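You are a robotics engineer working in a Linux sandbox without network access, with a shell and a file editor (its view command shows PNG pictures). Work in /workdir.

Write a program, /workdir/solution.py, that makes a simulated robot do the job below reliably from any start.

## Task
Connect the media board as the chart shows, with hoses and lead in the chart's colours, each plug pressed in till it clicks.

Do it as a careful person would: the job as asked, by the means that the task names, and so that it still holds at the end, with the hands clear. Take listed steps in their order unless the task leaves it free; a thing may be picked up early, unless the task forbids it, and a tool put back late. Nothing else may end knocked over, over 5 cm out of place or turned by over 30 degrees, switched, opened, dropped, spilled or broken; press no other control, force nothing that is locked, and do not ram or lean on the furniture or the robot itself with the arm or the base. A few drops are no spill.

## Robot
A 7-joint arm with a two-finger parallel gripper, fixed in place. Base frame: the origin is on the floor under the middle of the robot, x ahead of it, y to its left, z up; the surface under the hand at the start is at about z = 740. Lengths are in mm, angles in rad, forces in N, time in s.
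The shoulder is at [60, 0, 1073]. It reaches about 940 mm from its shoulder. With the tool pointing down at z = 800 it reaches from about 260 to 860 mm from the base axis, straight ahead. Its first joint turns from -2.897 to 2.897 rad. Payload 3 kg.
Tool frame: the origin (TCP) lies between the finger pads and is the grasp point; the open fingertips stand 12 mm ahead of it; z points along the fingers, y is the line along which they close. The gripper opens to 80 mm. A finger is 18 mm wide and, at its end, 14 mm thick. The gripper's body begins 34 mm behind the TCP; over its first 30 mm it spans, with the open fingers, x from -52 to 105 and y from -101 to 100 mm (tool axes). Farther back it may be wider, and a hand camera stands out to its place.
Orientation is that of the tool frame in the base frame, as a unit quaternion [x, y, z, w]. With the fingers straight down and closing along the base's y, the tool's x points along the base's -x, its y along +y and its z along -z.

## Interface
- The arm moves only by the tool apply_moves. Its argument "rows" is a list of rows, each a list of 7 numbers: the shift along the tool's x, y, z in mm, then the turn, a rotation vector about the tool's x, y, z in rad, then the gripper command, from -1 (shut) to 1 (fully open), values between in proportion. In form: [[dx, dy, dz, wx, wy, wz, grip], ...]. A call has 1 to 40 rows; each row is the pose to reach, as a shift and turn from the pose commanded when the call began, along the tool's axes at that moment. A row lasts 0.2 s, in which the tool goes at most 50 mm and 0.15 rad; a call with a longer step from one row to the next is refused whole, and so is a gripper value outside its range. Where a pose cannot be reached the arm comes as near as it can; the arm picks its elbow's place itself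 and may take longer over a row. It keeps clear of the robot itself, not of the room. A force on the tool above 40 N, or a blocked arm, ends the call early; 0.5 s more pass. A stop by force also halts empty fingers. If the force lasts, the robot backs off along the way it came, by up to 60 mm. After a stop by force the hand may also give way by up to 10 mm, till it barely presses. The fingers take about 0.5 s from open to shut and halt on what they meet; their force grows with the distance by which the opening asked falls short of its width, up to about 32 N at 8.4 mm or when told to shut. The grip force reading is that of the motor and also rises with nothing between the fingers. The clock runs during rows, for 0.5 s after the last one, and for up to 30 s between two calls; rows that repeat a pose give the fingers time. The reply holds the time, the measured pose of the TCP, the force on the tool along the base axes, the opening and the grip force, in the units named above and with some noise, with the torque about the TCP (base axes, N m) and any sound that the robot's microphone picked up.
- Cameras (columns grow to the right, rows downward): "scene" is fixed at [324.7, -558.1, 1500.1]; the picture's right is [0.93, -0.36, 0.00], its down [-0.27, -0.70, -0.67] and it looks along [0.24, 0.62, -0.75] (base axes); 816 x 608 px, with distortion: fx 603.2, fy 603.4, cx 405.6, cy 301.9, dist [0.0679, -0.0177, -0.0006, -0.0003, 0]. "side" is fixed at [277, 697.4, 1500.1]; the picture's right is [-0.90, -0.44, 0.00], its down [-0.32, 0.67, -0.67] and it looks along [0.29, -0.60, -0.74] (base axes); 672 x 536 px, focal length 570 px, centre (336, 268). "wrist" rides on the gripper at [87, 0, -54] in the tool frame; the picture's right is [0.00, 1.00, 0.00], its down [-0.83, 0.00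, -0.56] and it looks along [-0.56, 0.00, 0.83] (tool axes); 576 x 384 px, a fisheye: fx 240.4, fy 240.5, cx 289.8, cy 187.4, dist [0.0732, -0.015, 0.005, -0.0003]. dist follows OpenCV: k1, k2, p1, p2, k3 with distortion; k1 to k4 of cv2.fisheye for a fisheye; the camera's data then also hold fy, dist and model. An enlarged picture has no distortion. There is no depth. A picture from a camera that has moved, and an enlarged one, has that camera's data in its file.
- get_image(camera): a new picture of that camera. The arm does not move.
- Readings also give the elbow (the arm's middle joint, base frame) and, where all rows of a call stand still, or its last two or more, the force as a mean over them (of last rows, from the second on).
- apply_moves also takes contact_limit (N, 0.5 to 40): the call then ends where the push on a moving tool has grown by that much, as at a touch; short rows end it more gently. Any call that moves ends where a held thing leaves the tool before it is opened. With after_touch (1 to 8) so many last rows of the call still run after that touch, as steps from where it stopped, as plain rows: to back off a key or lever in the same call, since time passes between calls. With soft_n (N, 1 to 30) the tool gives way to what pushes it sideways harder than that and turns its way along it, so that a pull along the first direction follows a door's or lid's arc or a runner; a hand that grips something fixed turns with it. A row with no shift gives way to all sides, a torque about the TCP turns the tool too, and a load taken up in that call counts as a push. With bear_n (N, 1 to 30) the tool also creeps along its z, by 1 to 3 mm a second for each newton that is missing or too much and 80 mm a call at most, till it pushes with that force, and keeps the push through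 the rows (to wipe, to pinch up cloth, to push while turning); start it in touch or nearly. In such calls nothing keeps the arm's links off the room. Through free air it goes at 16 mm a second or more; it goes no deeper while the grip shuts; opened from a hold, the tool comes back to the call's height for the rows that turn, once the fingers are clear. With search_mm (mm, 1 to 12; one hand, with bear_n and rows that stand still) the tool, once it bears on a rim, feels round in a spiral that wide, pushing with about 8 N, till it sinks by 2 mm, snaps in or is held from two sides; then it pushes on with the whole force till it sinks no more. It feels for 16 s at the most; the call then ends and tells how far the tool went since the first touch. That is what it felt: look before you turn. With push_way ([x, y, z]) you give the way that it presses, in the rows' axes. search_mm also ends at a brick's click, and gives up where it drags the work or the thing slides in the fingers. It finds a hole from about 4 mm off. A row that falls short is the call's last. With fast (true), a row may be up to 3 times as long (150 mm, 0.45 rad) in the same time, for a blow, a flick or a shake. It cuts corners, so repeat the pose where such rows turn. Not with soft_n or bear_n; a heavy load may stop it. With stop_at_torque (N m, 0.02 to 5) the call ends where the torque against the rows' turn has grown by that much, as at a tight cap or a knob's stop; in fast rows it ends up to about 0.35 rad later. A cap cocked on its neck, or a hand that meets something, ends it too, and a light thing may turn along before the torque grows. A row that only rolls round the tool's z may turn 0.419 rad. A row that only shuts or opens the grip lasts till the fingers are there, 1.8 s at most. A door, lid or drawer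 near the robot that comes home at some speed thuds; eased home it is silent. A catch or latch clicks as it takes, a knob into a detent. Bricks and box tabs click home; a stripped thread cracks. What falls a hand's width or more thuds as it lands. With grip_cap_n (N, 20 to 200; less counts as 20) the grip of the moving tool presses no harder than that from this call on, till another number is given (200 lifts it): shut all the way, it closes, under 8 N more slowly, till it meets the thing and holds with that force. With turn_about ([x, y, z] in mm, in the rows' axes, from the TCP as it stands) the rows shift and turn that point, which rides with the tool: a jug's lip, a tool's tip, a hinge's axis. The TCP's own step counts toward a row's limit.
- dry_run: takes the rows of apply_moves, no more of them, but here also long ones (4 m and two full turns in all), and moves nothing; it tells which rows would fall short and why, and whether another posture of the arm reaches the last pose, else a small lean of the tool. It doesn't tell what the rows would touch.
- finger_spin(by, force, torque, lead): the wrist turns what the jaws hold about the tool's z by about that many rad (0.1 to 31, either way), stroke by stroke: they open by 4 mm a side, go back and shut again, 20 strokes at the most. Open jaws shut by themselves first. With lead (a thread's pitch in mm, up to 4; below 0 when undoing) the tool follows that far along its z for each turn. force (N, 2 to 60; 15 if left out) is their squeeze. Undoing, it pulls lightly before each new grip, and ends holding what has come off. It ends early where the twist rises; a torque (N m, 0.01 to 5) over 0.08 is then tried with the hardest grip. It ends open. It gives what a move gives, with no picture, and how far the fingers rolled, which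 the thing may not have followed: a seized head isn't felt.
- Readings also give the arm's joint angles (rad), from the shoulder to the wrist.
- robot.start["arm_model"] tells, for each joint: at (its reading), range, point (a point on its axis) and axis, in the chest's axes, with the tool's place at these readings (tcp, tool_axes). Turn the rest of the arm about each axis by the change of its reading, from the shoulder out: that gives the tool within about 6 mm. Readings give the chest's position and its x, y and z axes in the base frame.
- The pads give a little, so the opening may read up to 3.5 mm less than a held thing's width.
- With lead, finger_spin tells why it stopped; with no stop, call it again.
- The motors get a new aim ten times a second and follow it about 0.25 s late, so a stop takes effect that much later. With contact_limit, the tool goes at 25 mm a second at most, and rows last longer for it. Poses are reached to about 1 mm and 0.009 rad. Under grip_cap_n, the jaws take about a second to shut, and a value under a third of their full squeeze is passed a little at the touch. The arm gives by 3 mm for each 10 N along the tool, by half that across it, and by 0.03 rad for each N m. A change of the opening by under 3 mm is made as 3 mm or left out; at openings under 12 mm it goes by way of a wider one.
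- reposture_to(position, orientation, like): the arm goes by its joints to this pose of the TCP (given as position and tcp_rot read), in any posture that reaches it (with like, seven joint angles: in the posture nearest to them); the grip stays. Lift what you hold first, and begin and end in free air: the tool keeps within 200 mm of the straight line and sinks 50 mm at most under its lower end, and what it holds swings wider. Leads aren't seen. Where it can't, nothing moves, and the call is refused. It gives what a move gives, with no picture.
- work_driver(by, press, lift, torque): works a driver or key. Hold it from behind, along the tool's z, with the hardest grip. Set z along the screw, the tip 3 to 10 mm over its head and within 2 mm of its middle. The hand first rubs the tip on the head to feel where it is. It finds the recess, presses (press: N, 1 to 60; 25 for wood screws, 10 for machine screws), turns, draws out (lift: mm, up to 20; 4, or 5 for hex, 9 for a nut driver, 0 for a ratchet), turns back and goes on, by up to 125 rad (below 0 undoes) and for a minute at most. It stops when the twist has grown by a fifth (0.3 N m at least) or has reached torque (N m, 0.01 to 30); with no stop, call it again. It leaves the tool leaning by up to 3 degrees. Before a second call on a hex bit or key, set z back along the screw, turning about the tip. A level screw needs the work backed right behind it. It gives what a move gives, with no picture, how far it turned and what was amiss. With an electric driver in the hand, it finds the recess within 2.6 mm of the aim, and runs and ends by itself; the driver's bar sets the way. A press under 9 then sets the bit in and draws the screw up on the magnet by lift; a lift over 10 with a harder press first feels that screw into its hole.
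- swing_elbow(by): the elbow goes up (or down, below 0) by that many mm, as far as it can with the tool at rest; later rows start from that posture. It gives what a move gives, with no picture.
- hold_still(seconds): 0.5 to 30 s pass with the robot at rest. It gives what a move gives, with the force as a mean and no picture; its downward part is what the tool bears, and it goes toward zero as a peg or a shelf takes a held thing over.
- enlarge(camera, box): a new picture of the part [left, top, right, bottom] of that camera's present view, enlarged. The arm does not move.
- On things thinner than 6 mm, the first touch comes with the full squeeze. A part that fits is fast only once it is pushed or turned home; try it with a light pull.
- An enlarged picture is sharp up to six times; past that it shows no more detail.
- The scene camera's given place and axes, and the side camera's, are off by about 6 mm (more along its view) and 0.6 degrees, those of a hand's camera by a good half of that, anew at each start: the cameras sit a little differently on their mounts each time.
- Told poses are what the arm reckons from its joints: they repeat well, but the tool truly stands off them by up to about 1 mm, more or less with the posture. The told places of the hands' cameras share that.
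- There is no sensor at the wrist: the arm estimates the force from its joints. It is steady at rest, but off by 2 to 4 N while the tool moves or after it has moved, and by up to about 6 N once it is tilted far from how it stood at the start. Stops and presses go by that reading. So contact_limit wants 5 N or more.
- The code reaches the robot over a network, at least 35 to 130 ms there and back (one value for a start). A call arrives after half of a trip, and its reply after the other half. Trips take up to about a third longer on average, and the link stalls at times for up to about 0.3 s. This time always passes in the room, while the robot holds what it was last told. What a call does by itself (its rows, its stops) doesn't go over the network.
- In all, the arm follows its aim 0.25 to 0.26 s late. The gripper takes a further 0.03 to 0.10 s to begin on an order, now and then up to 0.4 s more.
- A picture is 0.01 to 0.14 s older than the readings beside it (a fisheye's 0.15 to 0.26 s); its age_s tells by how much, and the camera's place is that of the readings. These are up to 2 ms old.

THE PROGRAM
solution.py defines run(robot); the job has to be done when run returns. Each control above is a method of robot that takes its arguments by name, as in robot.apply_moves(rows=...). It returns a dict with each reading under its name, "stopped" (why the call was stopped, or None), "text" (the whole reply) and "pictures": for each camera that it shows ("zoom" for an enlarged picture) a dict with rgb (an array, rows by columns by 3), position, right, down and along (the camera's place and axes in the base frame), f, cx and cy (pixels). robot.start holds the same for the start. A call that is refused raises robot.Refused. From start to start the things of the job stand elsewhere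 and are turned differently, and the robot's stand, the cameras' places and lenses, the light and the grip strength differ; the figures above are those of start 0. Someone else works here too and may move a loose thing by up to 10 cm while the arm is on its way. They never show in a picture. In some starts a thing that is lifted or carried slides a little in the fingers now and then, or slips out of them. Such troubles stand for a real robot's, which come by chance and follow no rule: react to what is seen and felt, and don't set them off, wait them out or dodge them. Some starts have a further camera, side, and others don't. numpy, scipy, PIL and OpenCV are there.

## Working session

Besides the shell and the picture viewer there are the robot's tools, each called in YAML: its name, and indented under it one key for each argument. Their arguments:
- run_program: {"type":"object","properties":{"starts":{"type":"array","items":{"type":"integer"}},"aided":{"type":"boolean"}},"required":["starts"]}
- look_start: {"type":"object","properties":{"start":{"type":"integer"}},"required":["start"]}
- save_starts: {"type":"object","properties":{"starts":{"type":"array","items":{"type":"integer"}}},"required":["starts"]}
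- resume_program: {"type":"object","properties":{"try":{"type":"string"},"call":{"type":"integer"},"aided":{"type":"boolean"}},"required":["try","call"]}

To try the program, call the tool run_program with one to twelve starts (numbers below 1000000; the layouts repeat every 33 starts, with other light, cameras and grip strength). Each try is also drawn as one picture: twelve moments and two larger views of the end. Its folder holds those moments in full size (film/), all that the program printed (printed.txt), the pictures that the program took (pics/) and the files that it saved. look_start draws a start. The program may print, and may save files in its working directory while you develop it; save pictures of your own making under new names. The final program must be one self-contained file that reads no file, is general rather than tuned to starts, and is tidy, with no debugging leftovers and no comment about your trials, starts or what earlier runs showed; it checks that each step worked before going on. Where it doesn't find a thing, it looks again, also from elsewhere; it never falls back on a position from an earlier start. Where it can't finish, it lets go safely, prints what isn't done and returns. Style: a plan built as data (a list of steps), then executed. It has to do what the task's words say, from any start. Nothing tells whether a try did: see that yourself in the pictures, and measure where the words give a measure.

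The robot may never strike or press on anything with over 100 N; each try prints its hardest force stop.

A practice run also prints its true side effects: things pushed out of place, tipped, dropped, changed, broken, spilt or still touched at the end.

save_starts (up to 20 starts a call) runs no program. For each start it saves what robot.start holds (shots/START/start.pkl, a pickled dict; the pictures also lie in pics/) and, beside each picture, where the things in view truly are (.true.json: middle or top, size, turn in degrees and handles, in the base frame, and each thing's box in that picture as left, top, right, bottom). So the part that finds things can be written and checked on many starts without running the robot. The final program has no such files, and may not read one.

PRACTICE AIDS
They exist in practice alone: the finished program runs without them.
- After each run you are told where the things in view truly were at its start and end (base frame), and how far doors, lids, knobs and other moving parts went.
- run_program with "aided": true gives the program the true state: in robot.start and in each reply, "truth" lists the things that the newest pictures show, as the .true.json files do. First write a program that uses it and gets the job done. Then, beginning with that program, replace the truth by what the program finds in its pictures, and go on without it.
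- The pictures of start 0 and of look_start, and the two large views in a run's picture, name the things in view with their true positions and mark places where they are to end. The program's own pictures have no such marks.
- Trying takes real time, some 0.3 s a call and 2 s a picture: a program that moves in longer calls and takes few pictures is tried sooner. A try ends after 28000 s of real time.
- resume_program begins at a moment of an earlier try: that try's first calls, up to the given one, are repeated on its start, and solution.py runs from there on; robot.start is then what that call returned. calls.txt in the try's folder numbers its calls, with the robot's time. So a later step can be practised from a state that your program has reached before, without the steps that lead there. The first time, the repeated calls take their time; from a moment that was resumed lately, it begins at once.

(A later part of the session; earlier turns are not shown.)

run_program:
  starts: [0,5,12]

```text
start 0: the program ran to its end; ended at 65 s after 47 calls; force stops 0; side effects: none; picture: runs/013_start0/film.png
truly, at the start (base frame, mm): blue hose middle [487.0, -148.0, 744.0]; blue hose plug middle [492.0, 1.0, 747.0], turned 177.0 degrees; blue hose plug middle [482.0, -298.0, 747.0], turned 176.0 degrees; blue hose middle [633.0, 284.0, 744.0]; blue hose plug middle [637.0, 433.0, 747.0], turned 177.0 degrees; blue hose plug middle [629.0, 134.0, 747.0], turned 177.0 degrees; red hose middle [484.0, 300.0, 744.0]; red hose plug middle [497.0, 449.0, 747.0], turned 177.0 degrees; red hose plug middle [472.0, 151.0, 747.0], turned 176.0 degrees; red hose middle [576.0, -144.0, 744.0]; red hose plug middle [581.0, 6.0, 747.0], turned -180.0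 degrees; red hose plug middle [571.0, -293.0, 747.0], turned 179.0 degrees; yellow hose middle [547.0, 308.0, 744.0]; yellow hose plug middle [567.0, 456.0, 747.0], turned 173.0 degrees; yellow hose plug middle [527.0, 160.0, 747.0], turned 172.0 degrees; yellow hose middle [534.0, -55.0, 744.0]
truly, at the end (base frame, mm): blue hose middle [487.0, -148.0, 744.0]; blue hose plug middle [492.0, 1.0, 747.0], turned 177.0 degrees; blue hose plug middle [482.0, -298.0, 747.0], turned 176.0 degrees; blue hose middle [855.0, 342.0, 841.0]; blue hose plug middle [798.0, 269.0, 803.0], turned 42.0 degrees; blue hose plug middle [920.0, 433.0, 760.0], turned 63.0 degrees; red hose middle [484.0, 300.0, 744.0]; red hose plug middle [497.0, 449.0, 747.0], turned 177.0 degrees; red hose plug middle [472.0, 151.0, 747.0], turned 176.0 degrees; red hose middle [576.0, -144.0, 744.0]; red hose plug middle [581.0, 6.0, 747.0], turned -180.0 degrees; red hose plug middle [571.0, -293.0, 747.0], turned 179.0 degrees; yellow hose middle [547.0, 308.0, 744.0]; yellow hose plug middle [563.0, 457.0, 747.0], turned 168.0 degrees; yellow hose plug middle [527.0, 160.0, 747.0], turned 168.0 degrees; yellow hose middle [534.0, -55.0, 744.0]

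start 5: the program ran to its end; ended at 67 s after 47 calls; force stops 0; side effects: none; picture: runs/013_start5/film.png
truly, at the start (base frame, mm): blue hose middle [458.0, -178.0, 744.0]; blue hose plug middle [458.0, -29.0, 747.0], turned 179.0 degrees; blue hose plug middle [459.0, -328.0, 747.0], turned 178.0 degrees; blue hose middle [578.0, 221.0, 744.0]; blue hose plug middle [612.0, 367.0, 747.0], turned 166.0 degrees; blue hose plug middle [544.0, 75.0, 747.0], turned 165.0 degrees; red hose middle [447.0, 224.0, 744.0]; red hose plug middle [443.0, 373.0, 747.0], turned -177.0 degrees; red hose plug middle [450.0, 74.0, 747.0], turned -178.0 degrees; red hose middle [534.0, -188.0, 744.0]; red hose plug middle [533.0, -39.0, 747.0], turned -177.0 degrees; red hose plug middle [536.0, -338.0, 747.0], turned -178.0 degrees; yellow hose middle [489.0, 258.0, 744.0]; yellow hose plug middle [496.0, 408.0, 747.0], turned 178.0 degrees; yellow hose plug middle [482.0, 109.0, 747.0], turned 177.0 degrees; yellow hose middle [496.0, -159.0, 744.0]
truly, at the end (base frame, mm): blue hose middle [458.0, -178.0, 744.0]; blue hose plug middle [458.0, -29.0, 747.0], turned 179.0 degrees; blue hose plug middle [459.0, -328.0, 747.0], turned 178.0 degrees; blue hose middle [813.0, 286.0, 842.0]; blue hose plug middle [748.0, 219.0, 803.0], turned 37.0 degrees; blue hose plug middle [887.0, 368.0, 760.0], turned 58.0 degrees; red hose middle [447.0, 224.0, 744.0]; red hose plug middle [443.0, 373.0, 747.0], turned -177.0 degrees; red hose plug middle [450.0, 74.0, 747.0], turned -178.0 degrees; red hose middle [534.0, -188.0, 744.0]; red hose plug middle [533.0, -39.0, 747.0], turned -177.0 degrees; red hose plug middle [536.0, -338.0, 747.0], turned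 -178.0 degrees; yellow hose middle [489.0, 258.0, 744.0]; yellow hose plug middle [496.0, 408.0, 747.0], turned 178.0 degrees; yellow hose plug middle [482.0, 109.0, 747.0], turned 177.0 degrees; yellow hose middle [496.0, -159.0, 744.0]

start 12: the program ran to its end; ended at 68 s after 47 calls; force stops 1, the hardest at 40 N; side effects: none; picture: runs/013_start12/film.png
truly, at the start (base frame, mm): blue hose middle [452.0, -32.0, 744.0]; blue hose plug middle [442.0, 117.0, 747.0], turned -177.0 degrees; blue hose plug middle [462.0, -181.0, 747.0], turned -178.0 degrees; blue hose middle [547.0, 408.0, 744.0]; blue hose plug middle [532.0, 557.0, 747.0], turned -175.0 degrees; blue hose plug middle [561.0, 259.0, 747.0], turned -176.0 degrees; red hose middle [435.0, 446.0, 744.0]; red hose plug middle [423.0, 595.0, 747.0], turned -173.0 degrees; red hose plug middle [448.0, 297.0, 747.0], turned -174.0 degrees; red hose middle [527.0, 43.0, 744.0]; red hose plug middle [521.0, 192.0, 747.0], turned -176.0 degrees; red hose plug middle [532.0, -107.0, 747.0], turned -177.0 degrees; yellow hose middle [496.0, 461.0, 744.0]; yellow hose plug middle [487.0, 610.0, 747.0], turned -176.0 degrees; yellow hose plug middle [506.0, 312.0, 747.0], turned -176.0 degrees; yellow hose middle [490.0, 40.0, 744.0]
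truly, at the end (base frame, mm): blue hose middle [452.0, -32.0, 744.0]; blue hose plug middle [442.0, 117.0, 747.0], turned -177.0 degrees; blue hose plug middle [462.0, -181.0, 747.0], turned -178.0 degrees; blue hose middle [791.0, 500.0, 842.0]; blue hose plug middle [748.0, 418.0, 803.0], turned 42.0 degrees; blue hose plug middle [836.0, 601.0, 760.0], turned 86.0 degrees; red hose middle [435.0, 446.0, 744.0]; red hose plug middle [423.0, 595.0, 747.0], turned -173.0 degrees; red hose plug middle [448.0, 297.0, 747.0], turned -174.0 degrees; red hose middle [527.0, 43.0, 744.0]; red hose plug middle [521.0, 192.0, 747.0], turned -176.0 degrees; red hose plug middle [532.0, -107.0, 747.0], turned -177.0 degrees; yellow hose middle [496.0, 461.0, 744.0]; yellow hose plug middle [487.0, 610.0, 747.0], turned -176.0 degrees; yellow hose plug middle [506.0, 312.0, 747.0], turned -176.0 degrees; yellow hose middle [490.0, 40.0, 744.0]
```

```bash
cd /workdir; tail -n 100 runs/013_*/log.txt | cut -c1-200
```

```text
==> runs/013_start0/log.txt <==
 22.2 board [745.1  90.6 740.2] [ 1.1 -0.5  4.9]
 28.0  plugs blue [7, 8] 0.69 [-108.2  341.4    7.5] 87 -1
 33.4  plugs blue [7, 8, 9] 0.72 [-107.6  341.8    6.7] 88 0
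 36.1  down err [-0.4 -0.7  0. ] [ 2.3  1.3 -0.5] [] [0.3 1.  0.3 1.6 1.2 0.5 1. ]
 49.7  held v10 fit 0.58 tip along -0.1 n -0.7 y 0.4 pitch 0.2 gap 13.9 [-0.1  0.9  0.5  1.7  0.3 -0.  -0.9]
 49.7 seat 42.09059235120793 [ -0.   -0.  -57.3] [6.9 5.3]
 53.6  press 7 [-0.1  0.  -4. ] [-0.4  0.8  3.5] 13.9 []
 55.2  press 18 [-0.4  0.1 -8.5] [-3.   0.3 15.3] 13.9 []
 56.4  press 22 [ -0.2   0.1 -13.3] [-3.4  1.1 12.7] 13.9 ['heard: snap']
 57.5  held v11 fit 0.46 tip along -0.1 n -0.2 y 0.2 pitch 4.8 gap 13.9 [-0.1  1.   0.5  1.6  0.3 -0.1 -1. ]
 60.2 DONE supply cold wall 99
 64.7  plugs blue [12, 13] 
Traceback (most recent call last):
  File "solution.py", line 971, in run
    try: _run(robot)
         ~~~~^^^^^^^
  File "solution.py", line 911, in run
    job.connect(step)
    ~~~~~~~~~~~^^^^^^
  File "solution.py", line 877, in connect
    grasp, held, seat = self.take(step, *(self.find_second(step) if step.mate else self.find_first(step)))
                                          ~~~~~~~~~~~~~~~~^^^^^^
  File "solution.py", line 825, in find_second
    raise Trouble('no plug')
<run_path>.Trouble: no plug


==> runs/013_start12/log.txt <==
 23.6 board [694.5 239.2 740. ] [2.2 2.5 4.6]
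 29.9  plugs blue [7, 8] 0.68 [-163.8  314.9    7. ] 94 -1
 35.1  plugs blue [7, 8, 9] 0.67 [-162.6  315.5    5.5] 95 0
 38.9  down err [-0.6  0.2  1.8] [ 0.9 -1.4  1.1] ['stops so far: 1, the hardest at 40 N', 'stopped in row 4: the force on the tool passed its limit at 40 N (the readings are from after the stop); the
 53.1  held v10 fit 0.66 tip along -1.0 n -0.3 y -0.3 pitch 0.9 gap 13.9 [ 0.3  0.9  0.3  1.6  0.4 -0.2 -0.7]
 53.1 seat 41.90152522705185 [ -0.   -0.  -57.3] [6.2 4.5]
 56.9  press 7 [ 0.   0.3 -3.7] [-0.9 -1.3  5.5] 13.9 ['stops so far: 1, the hardest at 40 N']
 58.5  press 18 [ 0.   0.3 -8.5] [-3.3 -3.6 16. ] 13.9 ['stops so far: 1, the hardest at 40 N']
 59.7  press 22 [  0.    0.2 -13.3] [-3.7 -4.4 13.9] 13.9 ['heard: snap', 'stops so far: 1, the hardest at 40 N']
 60.9  held v11 fit 0.44 tip along -0.2 n 1.4 y 0.0 pitch 6.3 gap 13.9 [ 0.3  1.   0.4  1.5  0.3 -0.2 -0.7]
 63.7 DONE supply cold wall 102
 68.4  plugs blue [12, 13] 
Traceback (most recent call last):
  File "solution.py", line 971, in run
    try: _run(robot)
         ~~~~^^^^^^^
  File "solution.py", line 911, in run
    job.connect(step)
    ~~~~~~~~~~~^^^^^^
  File "solution.py", line 877, in connect
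    grasp, held, seat = self.take(step, *(self.find_second(step) if step.mate else self.find_first(step)))
                                          ~~~~~~~~~~~~~~~~^^^^^^
  File "solution.py", line 825, in find_second
    raise Trouble('no plug')
<run_path>.Trouble: no plug


==> runs/013_start5/log.txt <==
 23.0 board [695.5  40.5 740.1] [ 0.9 -0.3  1.8]
 28.9  plugs blue [7, 8] 0.69 [-83.7 325.2   6.4] 76 0
 34.2  plugs blue [7, 8, 9] 0.72 [-84.1 325.1   6.8] 76 0
 37.3  down err [-0.   0.6  2.7] [-0.3  0.4  5.3] ["stopped in row 4: the force on the tool changed by as much as was asked; the commanded pose now lies on the row's line, as far along as the tool got
 51.2  held v10 fit 0.60 tip along -1.6 n 2.4 y 0.8 pitch 1.0 gap 14.0 [-0.   0.8  0.5  1.7  1.8  0.  -2.3]
 51.2 seat 38.98406241942351 [ -0.   -0.  -57.3] [6.  9.3]
 54.9  press 7 [-0.4  1.  -4.2] [-2.8  1.5 10.1] 14.0 []
 56.5  press 18 [-0.6  0.9 -8.8] [-5.8  0.5 21.5] 14.0 []
 57.6  press 22 [ -0.3   0.8 -13.1] [-6.8  0.6 22.6] 14.0 ['heard: snap']
 58.8  held v11 fit 0.50 tip along -0.6 n 2.8 y 0.8 pitch 6.2 gap 14.0 [ 0.   0.8  0.4  1.6  2.   0.1 -2.4]
 61.9 DONE supply cold wall 101
 66.7  plugs blue [12, 13] 
Traceback (most recent call last):
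  File "solution.py", line 971, in run
    try: _run(robot)
         ~~~~^^^^^^^
  File "solution.py", line 911, in run
    job.connect(step)
    ~~~~~~~~~~~^^^^^^
  File "solution.py", line 877, in connect
    grasp, held, seat = self.take(step, *(self.find_second(step) if step.mate else self.find_first(step)))
                                          ~~~~~~~~~~~~~~~~^^^^^^
  File "solution.py", line 825, in find_second
    raise Trouble('no plug')
<run_path>.Trouble: no plug
```

```bash
cd /workdir && ls && wc -l src/*.py dev.py lib.py && cat src/00_head.py src/10_geometry.py src/20_camera.py src/30_arm.py
```

```text
ba.pkl
ba.py
base.py
cam.py
dev.py
exp1.py
exp2.py
kin.py
lib.py
m.py
mont.py
pics
runs
shots
solution.py
src
start0
t1.py
t2.py
t3.py
t4.py
t5.py
t6.py
tmp
   34 src/00_head.py
   73 src/10_geometry.py
   64 src/20_camera.py
   62 src/30_arm.py
   93 src/40_board.py
  185 src/50_plugs.py
  123 src/60_room.py
  277 src/70_job.py
   61 dev.py
   20 lib.py
  992 total
"""Connects the media board as its chart shows: six hoses and a lead, each plug pressed till it clicks.

Lengths are in mm and forces in N; angles are in degrees, except joint angles and rows (rad).
"""
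import itertools
from dataclasses import dataclass

import cv2
import numpy as np
from scipy.optimize import least_squares
from scipy.spatial.transform import Rotation, Slerp

# The board in its own frame: the origin is on the bench under its middle, x points to the chart
# and y to the supply block.
SOCKETS = {
    'supply cold': (53, 178), 'supply warm': (12, 178), 'supply alarm': (-23, 178), 'supply gas': (-58, 178),
    'filter in': (53, 48), 'filter out': (53, -48),
    'switch sig': (0, 75), 'switch out': (0, 22), 'switch in': (0, -72),
    'valve in': (-53, 48), 'valve out': (-53, -48),
    'torch cold': (53, -178), 'torch gas': (0, -178), 'torch warm': (-53, -178),
}
LEAD_SOCKETS = ('supply alarm', 'switch sig')
PLATE_TOP, BLOCK_TOP, SOCKET_TOP = 12.0, 38.0, 52.0
PLATE = (-80, 80, -260, 260)
BLOCKS = {
    'supply': (-73, 73, 159, 250), 'torch': (-73, 73, -250, -159),
    'filter': (34, 72, -66, 66), 'switch': (-19, 19, -90, 90), 'valve': (-72, -34, -66, 66),
}
BENCH = (-300, 90, -560, 414)
BENCH_HEIGHT = 740.0


class Trouble(Exception):
    """A step did not go as it should."""


# ---------------------------------------------------------------- geometry

UP = np.array([0.0, 0.0, 1.0])


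def norm(v):
    return np.linalg.norm(v, axis=-1)


def unit(v):
    v = np.asarray(v, float)
    return v / (norm(v)[..., None] + 1e-12)


def turn(axis, degrees):
    return Rotation.from_rotvec(unit(axis) * np.radians(degrees)).as_matrix()


def rotvec(matrix):
    return Rotation.from_matrix(matrix).as_rotvec()


def toward(degrees):
    """The level unit vector with this azimuth."""
    return np.array([np.cos(np.radians(degrees)), np.sin(np.radians(degrees)), 0.0])


def azimuth(v):
    return float(np.degrees(np.arctan2(v[1], v[0])))


def grid(*axes):
    return np.stack(np.meshgrid(*axes, indexing='ij'), -1).astype(float)


@dataclass
class Pose:
    """A frame: its origin, and its axes as columns."""
    at: np.ndarray
    axes: np.ndarray

    def __matmul__(self, other):
        return Pose(self.outer(other.at), self.axes @ other.axes)

    def inverse(self):
        return Pose(-self.at @ self.axes, self.axes.T)

    def outer(self, points):
        return np.asarray(points, float) @ self.axes.T + self.at

    def inner(self, points):
        return (np.asarray(points, float) - self.at) @ self.axes

    def shifted(self, by):
        return Pose(self.at + by, self.axes)


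def paced(way, shift, twist):
    """Poses along a way of poses, after its first, at most shift mm and twist rad apart."""
    places = np.array([pose.at for pose in way])
    turns = Rotation.from_matrix([pose.axes for pose in way])
    spans = np.maximum(norm(np.diff(places, axis=0)) / shift, (turns[:-1].inv() * turns[1:]).magnitude() / twist)
    times = np.concatenate([[0], np.cumsum(spans + 1e-6)])
    ticks = np.linspace(0, times[-1], int(np.ceil(times[-1])) + 1)[1:]
    places = np.column_stack([np.interp(ticks, times, column) for column in places.T])
    return [Pose(at, axes) for at, axes in zip(places, Slerp(times, turns)(ticks).as_matrix())]


def upright(at, heading):
    """The tool pointing straight down, its camera looking along the heading."""
    return Pose(np.asarray(at, float), turn(UP, heading) @ np.diag([-1.0, 1.0, -1.0]))


# ---------------------------------------------------------------- pictures

def ramp(value, zero, one):
    return np.clip((value - zero) / (one - zero), 0.0, 1.0)


def likeness(rgb, colour):
    """How much each pixel (0..1 floats) looks like a named colour, from 0 to 1."""
    hsv = cv2.cvtColor(rgb.reshape(1, -1, 3).astype(np.float32), cv2.COLOR_RGB2HSV).reshape(rgb.shape)
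    hue, saturation, value = np.moveaxis(hsv, -1, 0)
    if colour == 'black':
        return ramp(value, 0.52, 0.36) * ramp(saturation * value, 0.13, 0.07)
    if colour == 'steel':
        return ramp(value, 0.12, 0.3) * ramp(saturation, 0.55, 0.25)
    middle, width, least = {'blue': (222, 28, 0.25), 'red': (0, 16, 0.3), 'yellow': (48, 20, 0.25),
                            'brass': (42, 24, 0.2), 'orange': (18, 18, 0.25)}[colour]
    off = np.abs((hue - middle + 180) % 360 - 180)
    return ramp(off, width, 0.55 * width) * ramp(saturation, least, least + 0.2) * ramp(value, 0.04, 0.12)


class View:
    """A picture with its camera; mount corrects the camera's told place."""

    def __init__(self, picture, mount=None):
        self.lens = picture
        self.rgb = picture['rgb'].astype(np.float32) / 255
        axes = np.column_stack([picture['right'], picture['down'], picture['along']])
        self.told = Pose(np.array(picture['position'], float), axes)
        self.pose = self.told if mount is None else self.told @ mount

    def balanced(self):
        """The picture, scaled so that its bright and colourless parts are a light neutral grey."""
        pixels = self.rgb[::6, ::6].reshape(-1, 3)
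        plain = pixels[pixels.min(1) >= 0.7 * pixels.max(1)]
        if len(plain) < 100:
            return self.rgb
        bright = plain[plain.sum(1) >= 0.7 * np.percentile(plain.sum(1), 93)]
        return self.rgb * (0.75 / np.maximum(np.median(bright, axis=0), 0.3))

    def project(self, points):
        x, y, z = np.moveaxis(self.pose.inner(points), -1, 0)
        lens = self.lens
        if lens.get('model') == 'fisheye':
            off_axis = np.hypot(x, y) + 1e-9
            angle = np.arctan2(off_axis, z)
            scale = angle * np.polyval([*lens['dist'][::-1], 1], angle ** 2) / off_axis
        else:
            scale = 1 / np.maximum(z, 1.0)
            if lens.get('dist') is not None:
                k1, k2, _, _, k3 = lens['dist']
                scale = scale * np.polyval([k3, k2, k1, 1], np.minimum((x * x + y * y) * scale ** 2, 1.5))
        return np.stack([x * scale * lens['f'] + lens['cx'], y * scale * lens.get('fy', lens['f']) + lens['cy']], -1)

    def shows(self, points, margin=0):
        pixels = self.project(points)
        return np.all((pixels > margin) & (pixels < np.array(self.rgb.shape[1::-1]) - 1 - margin), axis=-1)

    def sample(self, points, image=None):
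        """The picture's values (or those of an image made from it) at a 2D array of points."""
        image = self.rgb if image is None else image
        return cv2.remap(image, self.project(points).astype(np.float32), None, cv2.INTER_LINEAR,
                         borderMode=cv2.BORDER_REPLICATE)


# ---------------------------------------------------------------- the arm

class Arm:
    """Moves the tool through poses of the base frame and takes pictures with the wrist camera."""

    def __init__(self, robot):
        self.robot = robot
        self.read(robot.start)
        self.aim = self.pose
        self.grip = 1.0
        self.wrist = View(robot.start['pictures']['wrist'])
        self.eye = self.pose.inverse() @ self.wrist.told
        self.mount = Pose(np.zeros(3), np.eye(3))

    def read(self, reply):
        self.pose = Pose(np.array(reply['position'], float), Rotation.from_quat(reply['tcp_rot']).as_matrix())
        self.force = np.array(reply['contact_force'], float)
        self.gap = reply['finger_gap']
        self.joints = np.array(reply['joint angles'], float)
        return reply

    def rows(self, poses):
        steps = [self.aim.inverse() @ pose for pose in poses]
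        return [[*step.at.tolist(), *rotvec(step.axes).tolist(), self.grip] for step in steps]

    def move(self, *goals, gap=None, step=45.0, rest=0, pressing=False, **options):
        """Goes through the goals; raises Trouble if it is stopped or falls short, unless it is pressing."""
        if gap is not None:
            self.grip = gap / 40 - 1
        poses = paced([self.aim, *goals], step, 0.135)
        poses += poses[-1:] * rest
        while True:
            count = 1
            while count < min(len(poses), 40) and norm(rotvec(self.aim.axes.T @ poses[count].axes)) < 2.8:
                count += 1
            reply = self.read(self.robot.apply_moves(rows=self.rows(poses[:count]), **options))
            fault = reply['stopped'] or ('out of reach' if 'out of reach' in reply['text'] else None)
            self.aim = poses[count - 1] if pressing and not fault else self.pose
            poses = poses[count:]
            if fault and not pressing:
                raise Trouble(f'a move ended early ({fault})')
            if fault or not poses:
                return reply

    def reaches(self, *goals):
        """Whether the arm could go through the goals from where it is."""
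        return 'every row is in reach' in self.robot.dry_run(rows=self.rows(goals))['text']

    def overview(self):
        return View(self.robot.get_image(camera='wrist')['pictures']['wrist'], self.mount)

    def look(self, target, radius):
        """An enlarged wrist picture of a ball around the target."""
        self.wrist.pose = self.pose @ self.eye @ self.mount
        middle = self.wrist.project(target)
        size = np.array(self.wrist.rgb.shape[1::-1])
        half = np.clip(self.wrist.lens['f'] * np.arctan2(radius, norm(target - self.wrist.pose.at)), 40, 150)
        middle = np.clip(middle, half, size - half)
        box = [int(round(edge)) for edge in (*(middle - half), *(middle + half))]
        return View(self.robot.enlarge(camera='wrist', box=box)['pictures']['zoom'], self.mount)
```

```bash
cd /workdir && cat src/40_board.py src/50_plugs.py
```

```text
# ---------------------------------------------------------------- finding the board

def socket_points():
    return np.array([(x, y, SOCKET_TOP) for x, y in SOCKETS.values()])


def spot_board(view):
    """The board's rough frame, from its orange block and blue plate, and how well these fit (0..1)."""
    plan = grid(np.arange(200, 1100, 4), np.arange(-800, 800, 4), [BENCH_HEIGHT + BLOCK_TOP - 8])[:, :, 0]
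    orange, blue = likeness(view.rgb, 'orange'), likeness(view.rgb, 'blue')
    mask = ((view.sample(plan, orange) > 0.5) & view.shows(plan)).astype(np.uint8)
    _, _, stats, middles = cv2.connectedComponentsWithStats(cv2.morphologyEx(mask, cv2.MORPH_OPEN, np.ones((4, 4))))
    across = np.linspace(-68, 68, 7)
    patches = [(orange, grid(across, np.linspace(-245, -164, 5), [BLOCK_TOP])),
               (blue, grid(across * 1.1, [-140, -120, -100, 100, 120, 140], [PLATE_TOP])),
               (1 - np.maximum(orange, blue), grid(across, np.linspace(164, 245, 5), [BLOCK_TOP])),
               (1 - np.maximum(orange, blue), grid([-90], np.linspace(-250, 250, 15), [0]))]

    def fits(guesses):
        spins = Rotation.from_euler('z', guesses[:, 2], degrees=True).as_matrix()
        origins = np.column_stack([guesses[:, :2], np.full(len(guesses), BENCH_HEIGHT)])
        total = 1.0
        for image, patch in patches:
            points = patch.reshape(-1, 3) @ spins.transpose(0, 2, 1) + origins[:, None]
            total = total * (view.sample(points, image) * view.shows(points)).mean(1)
        return total

    best, frame = 0.0, None
    for area, (column, row) in zip(stats[1:, 4], middles[1:]):
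        if not 250 < area < 2000:
            continue
        block = plan[int(row), int(column)]
        guesses = np.array([[*(block + 205 * toward(yaw + 90))[:2], yaw] for yaw in range(-180, 180, 3)])
        for step in (8, 3):
            steps = np.arange(-3, 4) * step
            guesses = guesses[fits(guesses).argmax()] + grid(steps, steps, steps / 5).reshape(-1, 3)
        scores = fits(guesses)
        if scores.max() > best:
            x, y, yaw = guesses[scores >= 0.98 * scores.max()].mean(0)
            best, frame = scores.max(), Pose(np.array([x, y, BENCH_HEIGHT]), turn(UP, yaw))
    return best, frame


def ring_centres(view, frame):
    """Points at the height of the sockets' mouths where the view shows a bore inside a rim."""
    cell = 0.33
    plan = frame.outer(grid(np.arange(-105, 105, cell), np.arange(-230, 230, cell), [SOCKET_TOP])[:, :, 0])
    grey = cv2.GaussianBlur(view.sample(plan).mean(2), (0, 0), 0.8)
    slope = cv2.Sobel(grey, cv2.CV_32F, 0, 1) + 1j * cv2.Sobel(grey, cv2.CV_32F, 1, 0)
    edges = slope ** 2 / (np.abs(slope) ** 2 + 0.1 ** 2)
    span = np.arange(-31, 32) * cell
    offset = span[:, None] + 1j * span[None] + 1e-9

    def circle(radius):
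        weight = np.exp(-0.5 * ((np.abs(offset) - radius) / 0.35) ** 2)
        kernel = weight / weight.sum() * (offset / np.abs(offset)) ** 2
        return (cv2.filter2D(edges.real.astype(np.float32), -1, kernel.real)
                + cv2.filter2D(edges.imag.astype(np.float32), -1, kernel.imag))

    score = (circle(8.7) + np.maximum(circle(4.3), circle(3.3))) * view.shows(plan, 20)
    return plan[(score > 0.7) & (score >= cv2.dilate(score, np.ones((41, 41))))]


def name_rings(rings, frame):
    """Matches ring centres to the pattern of the sockets: a list of (socket number, centre)."""
    best = []
    seen = frame.inner(rings)
    for yaw in sorted(np.arange(-6, 6.1, 0.75), key=abs):
        offsets = seen[None] - (socket_points() @ turn(UP, yaw).T)[:, None]
        for shift in offsets[norm(offsets) < 35]:
            pairs = np.argwhere(norm(offsets - shift) < 3.0)
            if len(pairs) > max(len(best), 3):
                best = pairs
    return [(socket, rings[ring]) for socket, ring in best]


def adjust_board(sightings, frame):
    """Fits the wrist camera's mount and the board's frame to (view, socket number, pixel) sightings."""
    def unpack(x):
        return Pose(x[:3], Rotation.from_rotvec(x[3:6], degrees=True).as_matrix()), frame @ Pose(x[6:9], turn(UP, x[9]))

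    def misfits(x):
        mount, board = unpack(x)
        sockets = board.outer(socket_points())
        for view, _, _ in sightings:
            view.pose = view.told @ mount
        pixels = [view.project(sockets[socket]) - pixel for view, socket, pixel in sightings]
        return np.concatenate([*pixels, x[:3] / 6, x[3:6] / 0.7, np.full(4, x[8] / 0.7)])

    fit = least_squares(misfits, np.zeros(10), loss='soft_l1')
    return *unpack(fit.x), np.median(np.abs(fit.fun[:2 * len(sightings)]))


# ---------------------------------------------------------------- finding plugs and hoses

# A plug along its axis, from the middle of its body: collar end, body, tip end.
COLLAR_END, BODY_HALF, TIP_END = -22.0, 12.0, 25.3
BODY_RADIUS = 7.55
HOSE_LENGTH = 256.0
HOSE_RADII, LEAD_RADII = (3.9, 4.5, 3.0), (2.9, 4.0, 2.2)


@dataclass
class Plug:
    """The middle of a plug's body, its axis toward the tip, and how well it fits the pictures (0..1)."""
    at: np.ndarray
    axis: np.ndarray
    fit: float = 1.0

    @property
    def tip(self):
        return self.at + TIP_END * self.axis

    @property
    def collar(self):
        return self.at + COLLAR_END * self.axis


def directions(count):
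    """Unit vectors spread evenly over the sphere."""
    z = 1 - (2 * np.arange(count) + 1) / count
    angle = np.arange(count) * np.pi * (3 - np.sqrt(5))
    return np.column_stack([np.sqrt(1 - z * z) * np.cos(angle), np.sqrt(1 - z * z) * np.sin(angle), z])


def contrast(one, other, half):
    """The difference of two samples' colours, from 0 to 1; it is 0.5 where they are half apart."""
    apart = norm(one[..., :3] - other[..., :3])
    return apart / (apart + half)


def climb(merit, plug, slacks, last_slack):
    """The plug of the highest merit(at, axis, slack) near this one, by a random search that narrows down."""
    random = np.random.default_rng(0)
    mean, cover = np.concatenate([plug.at, 18 * plug.axis]), (1.25 * slacks[0]) ** 2 * np.eye(6)
    for slack in slacks:
        tries = random.multivariate_normal(mean, cover, 160)
        tries[:, 3:] = 18 * unit(tries[:, 3:])
        best = tries[np.argsort(-merit(tries[:, :3], tries[:, 3:] / 18, slack))[:16]]
        cover = 0.3 * cover + 0.7 * (best - mean).T @ (best - mean) / len(best)
        mean = best.mean(0)
    at, axis = mean[None, :3], unit(mean[None, 3:])
    return Plug(at[0], axis[0], float(merit(at, axis, last_slack)[0]))


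class Sight:
    """What some views tell about the plugs and hoses of one colour."""
    BODY, TIP, COLLAR, HOSE = range(4)

    def __init__(self, views, colour):
        self.views = views
        lead = colour == 'black'
        self.radii = tip, collar, hose = LEAD_RADII if lead else HOSE_RADII
        colours = (colour, 'steel', colour, colour) if lead else (colour, 'brass', 'steel', colour)
        self.layers = []
        for view in views:
            rgb = cv2.GaussianBlur(view.balanced(), (0, 0), 0.6)
            looks = {name: likeness(rgb, name) for name in set(colours)}
            self.layers.append(np.dstack([np.sqrt(rgb + 0.02), *(looks[name] for name in colours)]).astype(np.float32))
        # Points of the outline: part, place along and across the axis, radius of the rim they lie on, outward normal.
        half = ([(self.BODY, along, BODY_RADIUS, 0, 0, 1) for along in (-9, -3, 3, 9)]
                + [(self.BODY, end * BODY_HALF, 6, 4.8, end, 0) for end in (-1, 1)]
                + [(self.TIP, along, tip, 0, 0, 1) for along in (17, 21.5)]
                + [(self.TIP, TIP_END, 0.8, tip - 1.6, 1, 0)]
                + [(self.COLLAR, -19.5, collar, 0, 0, 1)]
                + [(self.HOSE, along, hose, 0, 0, 1) for along in (-27, -33)])
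        outline = np.array(half, float)
        self.outline = np.vstack([outline, outline * [1, 1, -1, 1, 1, -1]])

    def score(self, at, axis, slack, near=None):
        """How well plugs with these middles and axes fit the views, with outlines allowed to be slack mm off."""
        part, along, across, rim, out_along, out_across = self.outline.T
        part = part.astype(int)
        share = (part[:, None] == np.arange(4)) / np.maximum(np.bincount(part, minlength=4), 1)
        total, weights = np.full(len(at), 0.1), 0.2
        for view, layers in zip(self.views, self.layers):
            seen = view.shows(at if near is None else near, 12)
            if not seen.any():
                continue
            ray = unit(at - view.pose.at)[:, None]
            away = np.sum(axis[:, None] * ray, -1)
            side = unit(np.cross(axis[:, None], ray))
            ahead = np.cross(ray, side)
            edge = (at[:, None] + along[:, None] * axis[:, None] + across[:, None] * side
                    + (out_along * rim * np.abs(away))[..., None] * ahead)
            out = out_along[:, None] * ahead + out_across[:, None] * side
            sharp = contrast(view.sample(edge - slack * out, layers), view.sample(edge + slack * out, layers), 0.12)
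            core = view.sample(edge - 2 * out, layers)[:, np.arange(len(part)), 3 + part]
            beyond = (np.abs(along) - BODY_HALF) * np.sqrt(1.0001 - away ** 2) - 6 * away * np.sign(along)
            hidden = np.maximum(ramp(beyond, 1, -1) * (part != self.BODY), ~view.shows(edge))
            sharp, core = sharp + hidden * (0.35 - sharp), core + hidden * (0.55 - core)
            fit = np.prod(((0.1 + sharp @ share) * (0.15 + 0.85 * core @ share)) ** [0.45, 0.25, 0.15, 0.15], axis=1)
            total, weights = total + seen * np.sqrt(fit), weights + seen
        return (total / weights) ** 2

    def refine(self, plug, penalty):
        """The best fitting plug near this one; penalty(at, axis) is taken off the fit."""
        def merit(at, axis, slack):
            return self.score(at, axis, slack, plug.at) - penalty(at, axis)
        return climb(merit, plug, np.geomspace(2.0, 0.5, 12), 1.2)

    def held(self, expected):
        """The plug between the fingers; the one view and the plugs are in the tool frame."""
        view, layers = self.views[0], self.layers[0]
        tip, collar, _ = self.radii
        # Edges clear of the fingers: part, place along, across and toward the camera, outward normal, weight.
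        half = np.array([(self.TIP, along, tip, 0, 0, 1, 1) for along in (14, 16, 18, 20, 22)]
                        + [(self.BODY, along, BODY_RADIUS, 0.5, 0, 1, 0.7) for along in (6, 8, 10)]
                        + [(self.COLLAR, along, collar, 0, 0, 1, 0.7) for along in (-15, -17, -19)]
                        + [(self.TIP, TIP_END, 1, 1, 1, 0, 3), (self.BODY, BODY_HALF, 5.5, 4, 1, 0, 1.5),
                           (self.BODY, BODY_HALF, 1.5, 6, 1, 0, 1.5), (self.BODY, -BODY_HALF, 2, 6.7, -1, 0, 3)])
        part, along, across, near, out_along, out_across, weight = np.vstack([half, half * [1, 1, -1, 1, 1, -1, 1]]).T

        def merit(at, axis, slack):
            front = unit(np.cross([0, 1, 0], axis))
            axes = np.stack([axis, np.cross(axis, front), front], 1)
            edge = at[:, None] + np.column_stack([along, across, near]) @ axes
            out = np.column_stack([out_along, out_across, 0 * near]) @ axes
            sharp = sum(contrast(view.sample(edge - reach * out, layers), view.sample(edge + reach * out, layers), 0.15)
                        for reach in (slack, slack / 2)) / 2
            core = view.sample(edge - 1.5 * out, layers)[:, np.arange(len(part)), 3 + part.astype(int)]
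            return ((sharp * (0.6 + 0.4 * core)) @ weight / weight.sum()
                    - 0.05 * np.maximum(0, np.abs(at[:, 1]) - 1) - 0.5 * np.maximum(0, np.abs(axis[:, 1]) - 0.03)
                    - 0.001 * norm(at - expected.at) - 0.03 * norm(axis - expected.axis))

        shifts = grid(np.arange(-9, 10), [0], np.arange(-9, 10), np.arange(-42, 43, 6)).reshape(-1, 4)
        at = expected.at + shifts[:, :3]
        axis = Rotation.from_euler('y', shifts[:, 3], degrees=True).apply(expected.axis)
        best = merit(at, axis, 1.2).argmax()
        return max((climb(merit, start, np.geomspace(1.0, 0.16, 16), 0.3) for start in (expected, Plug(at[best], axis[best]))),
                   key=lambda plug: plug.fit)

    def volume(self, points):
        """For a 3D array of points: how much each looks like each part, and like the inside of a body."""
        flat = points.reshape(len(points), -1, 3)
        parts, solid, count = 0.0, 1.0, 1e-3
        for view, layers in zip(self.views, self.layers):
            seen = view.shows(flat)
            if seen.any():
                size = max(1, int(6 * view.lens['f'] / np.median(view.pose.inner(flat[seen])[:, 2])))
                body = cv2.blur(layers[..., 3], (size, size))
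                thick = cv2.erode(body, cv2.getStructuringElement(cv2.MORPH_ELLIPSE, (size, size)))
                values = view.sample(flat, np.dstack([layers[..., 3:], thick]))
                parts, count = parts + values[..., :4] * seen[..., None], count + seen
                solid = solid * np.where(seen, 0.1 + 0.9 * values[..., 4], 1.0)
        if np.isscalar(count):
            raise Trouble('the place is in none of the pictures')
        return (parts / count[..., None]).reshape(-1, 4), (solid ** (1 / np.maximum(count, 1)) * (count > 0.5)).ravel()

    def plugs(self, frame, low, high, penalty, most=8):
        """The plugs with their middles in a box of the frame, best first."""
        cell, border = 3.0, 33.0
        points = grid(*(np.arange(a - border, b + border + cell, cell) for a, b in zip(low, high)))
        parts, solid = self.volume(frame.outer(points))
        strides = np.array([points.shape[1] * points.shape[2], points.shape[2], 1])
        points = points.reshape(-1, 3)
        seeds = np.flatnonzero((solid > 0.6) & np.all((points >= low) & (points <= high), axis=1))
        if not len(seeds):
            return []
        axes = directions(300)
        rough = np.ones((len(seeds), len(axes)), np.float32)
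        for part, along in ((self.BODY, -8), (self.BODY, 8), (self.TIP, 20), (self.COLLAR, -18), (self.HOSE, -29)):
            rough *= 0.1 + parts[:, part][seeds[:, None] + np.rint(axes * along / cell).astype(int) @ strides]
        picked = np.flatnonzero(rough > 0.25)
        if not len(picked):
            return []
        seed, way = np.unravel_index(picked[np.argsort(-rough.ravel()[picked])[:20000]], rough.shape)
        at, axis = frame.outer(points[seeds[seed]]), axes[way] @ frame.axes.T
        scores = self.score(at, axis, 2.5) - penalty(at, axis)
        found = []
        while len(found) < most and scores.max() > 0.3:
            best = scores.argmax()
            found.append(self.refine(Plug(at[best], axis[best]), penalty))
            scores[(norm(at - at[best]) < 14) & (axis @ axis[best] > 0)] = 0
        found.sort(key=lambda plug: -plug.fit)
        return [plug for n, plug in enumerate(found) if all(norm(plug.at - other.at) > 12 for other in found[:n])]
```

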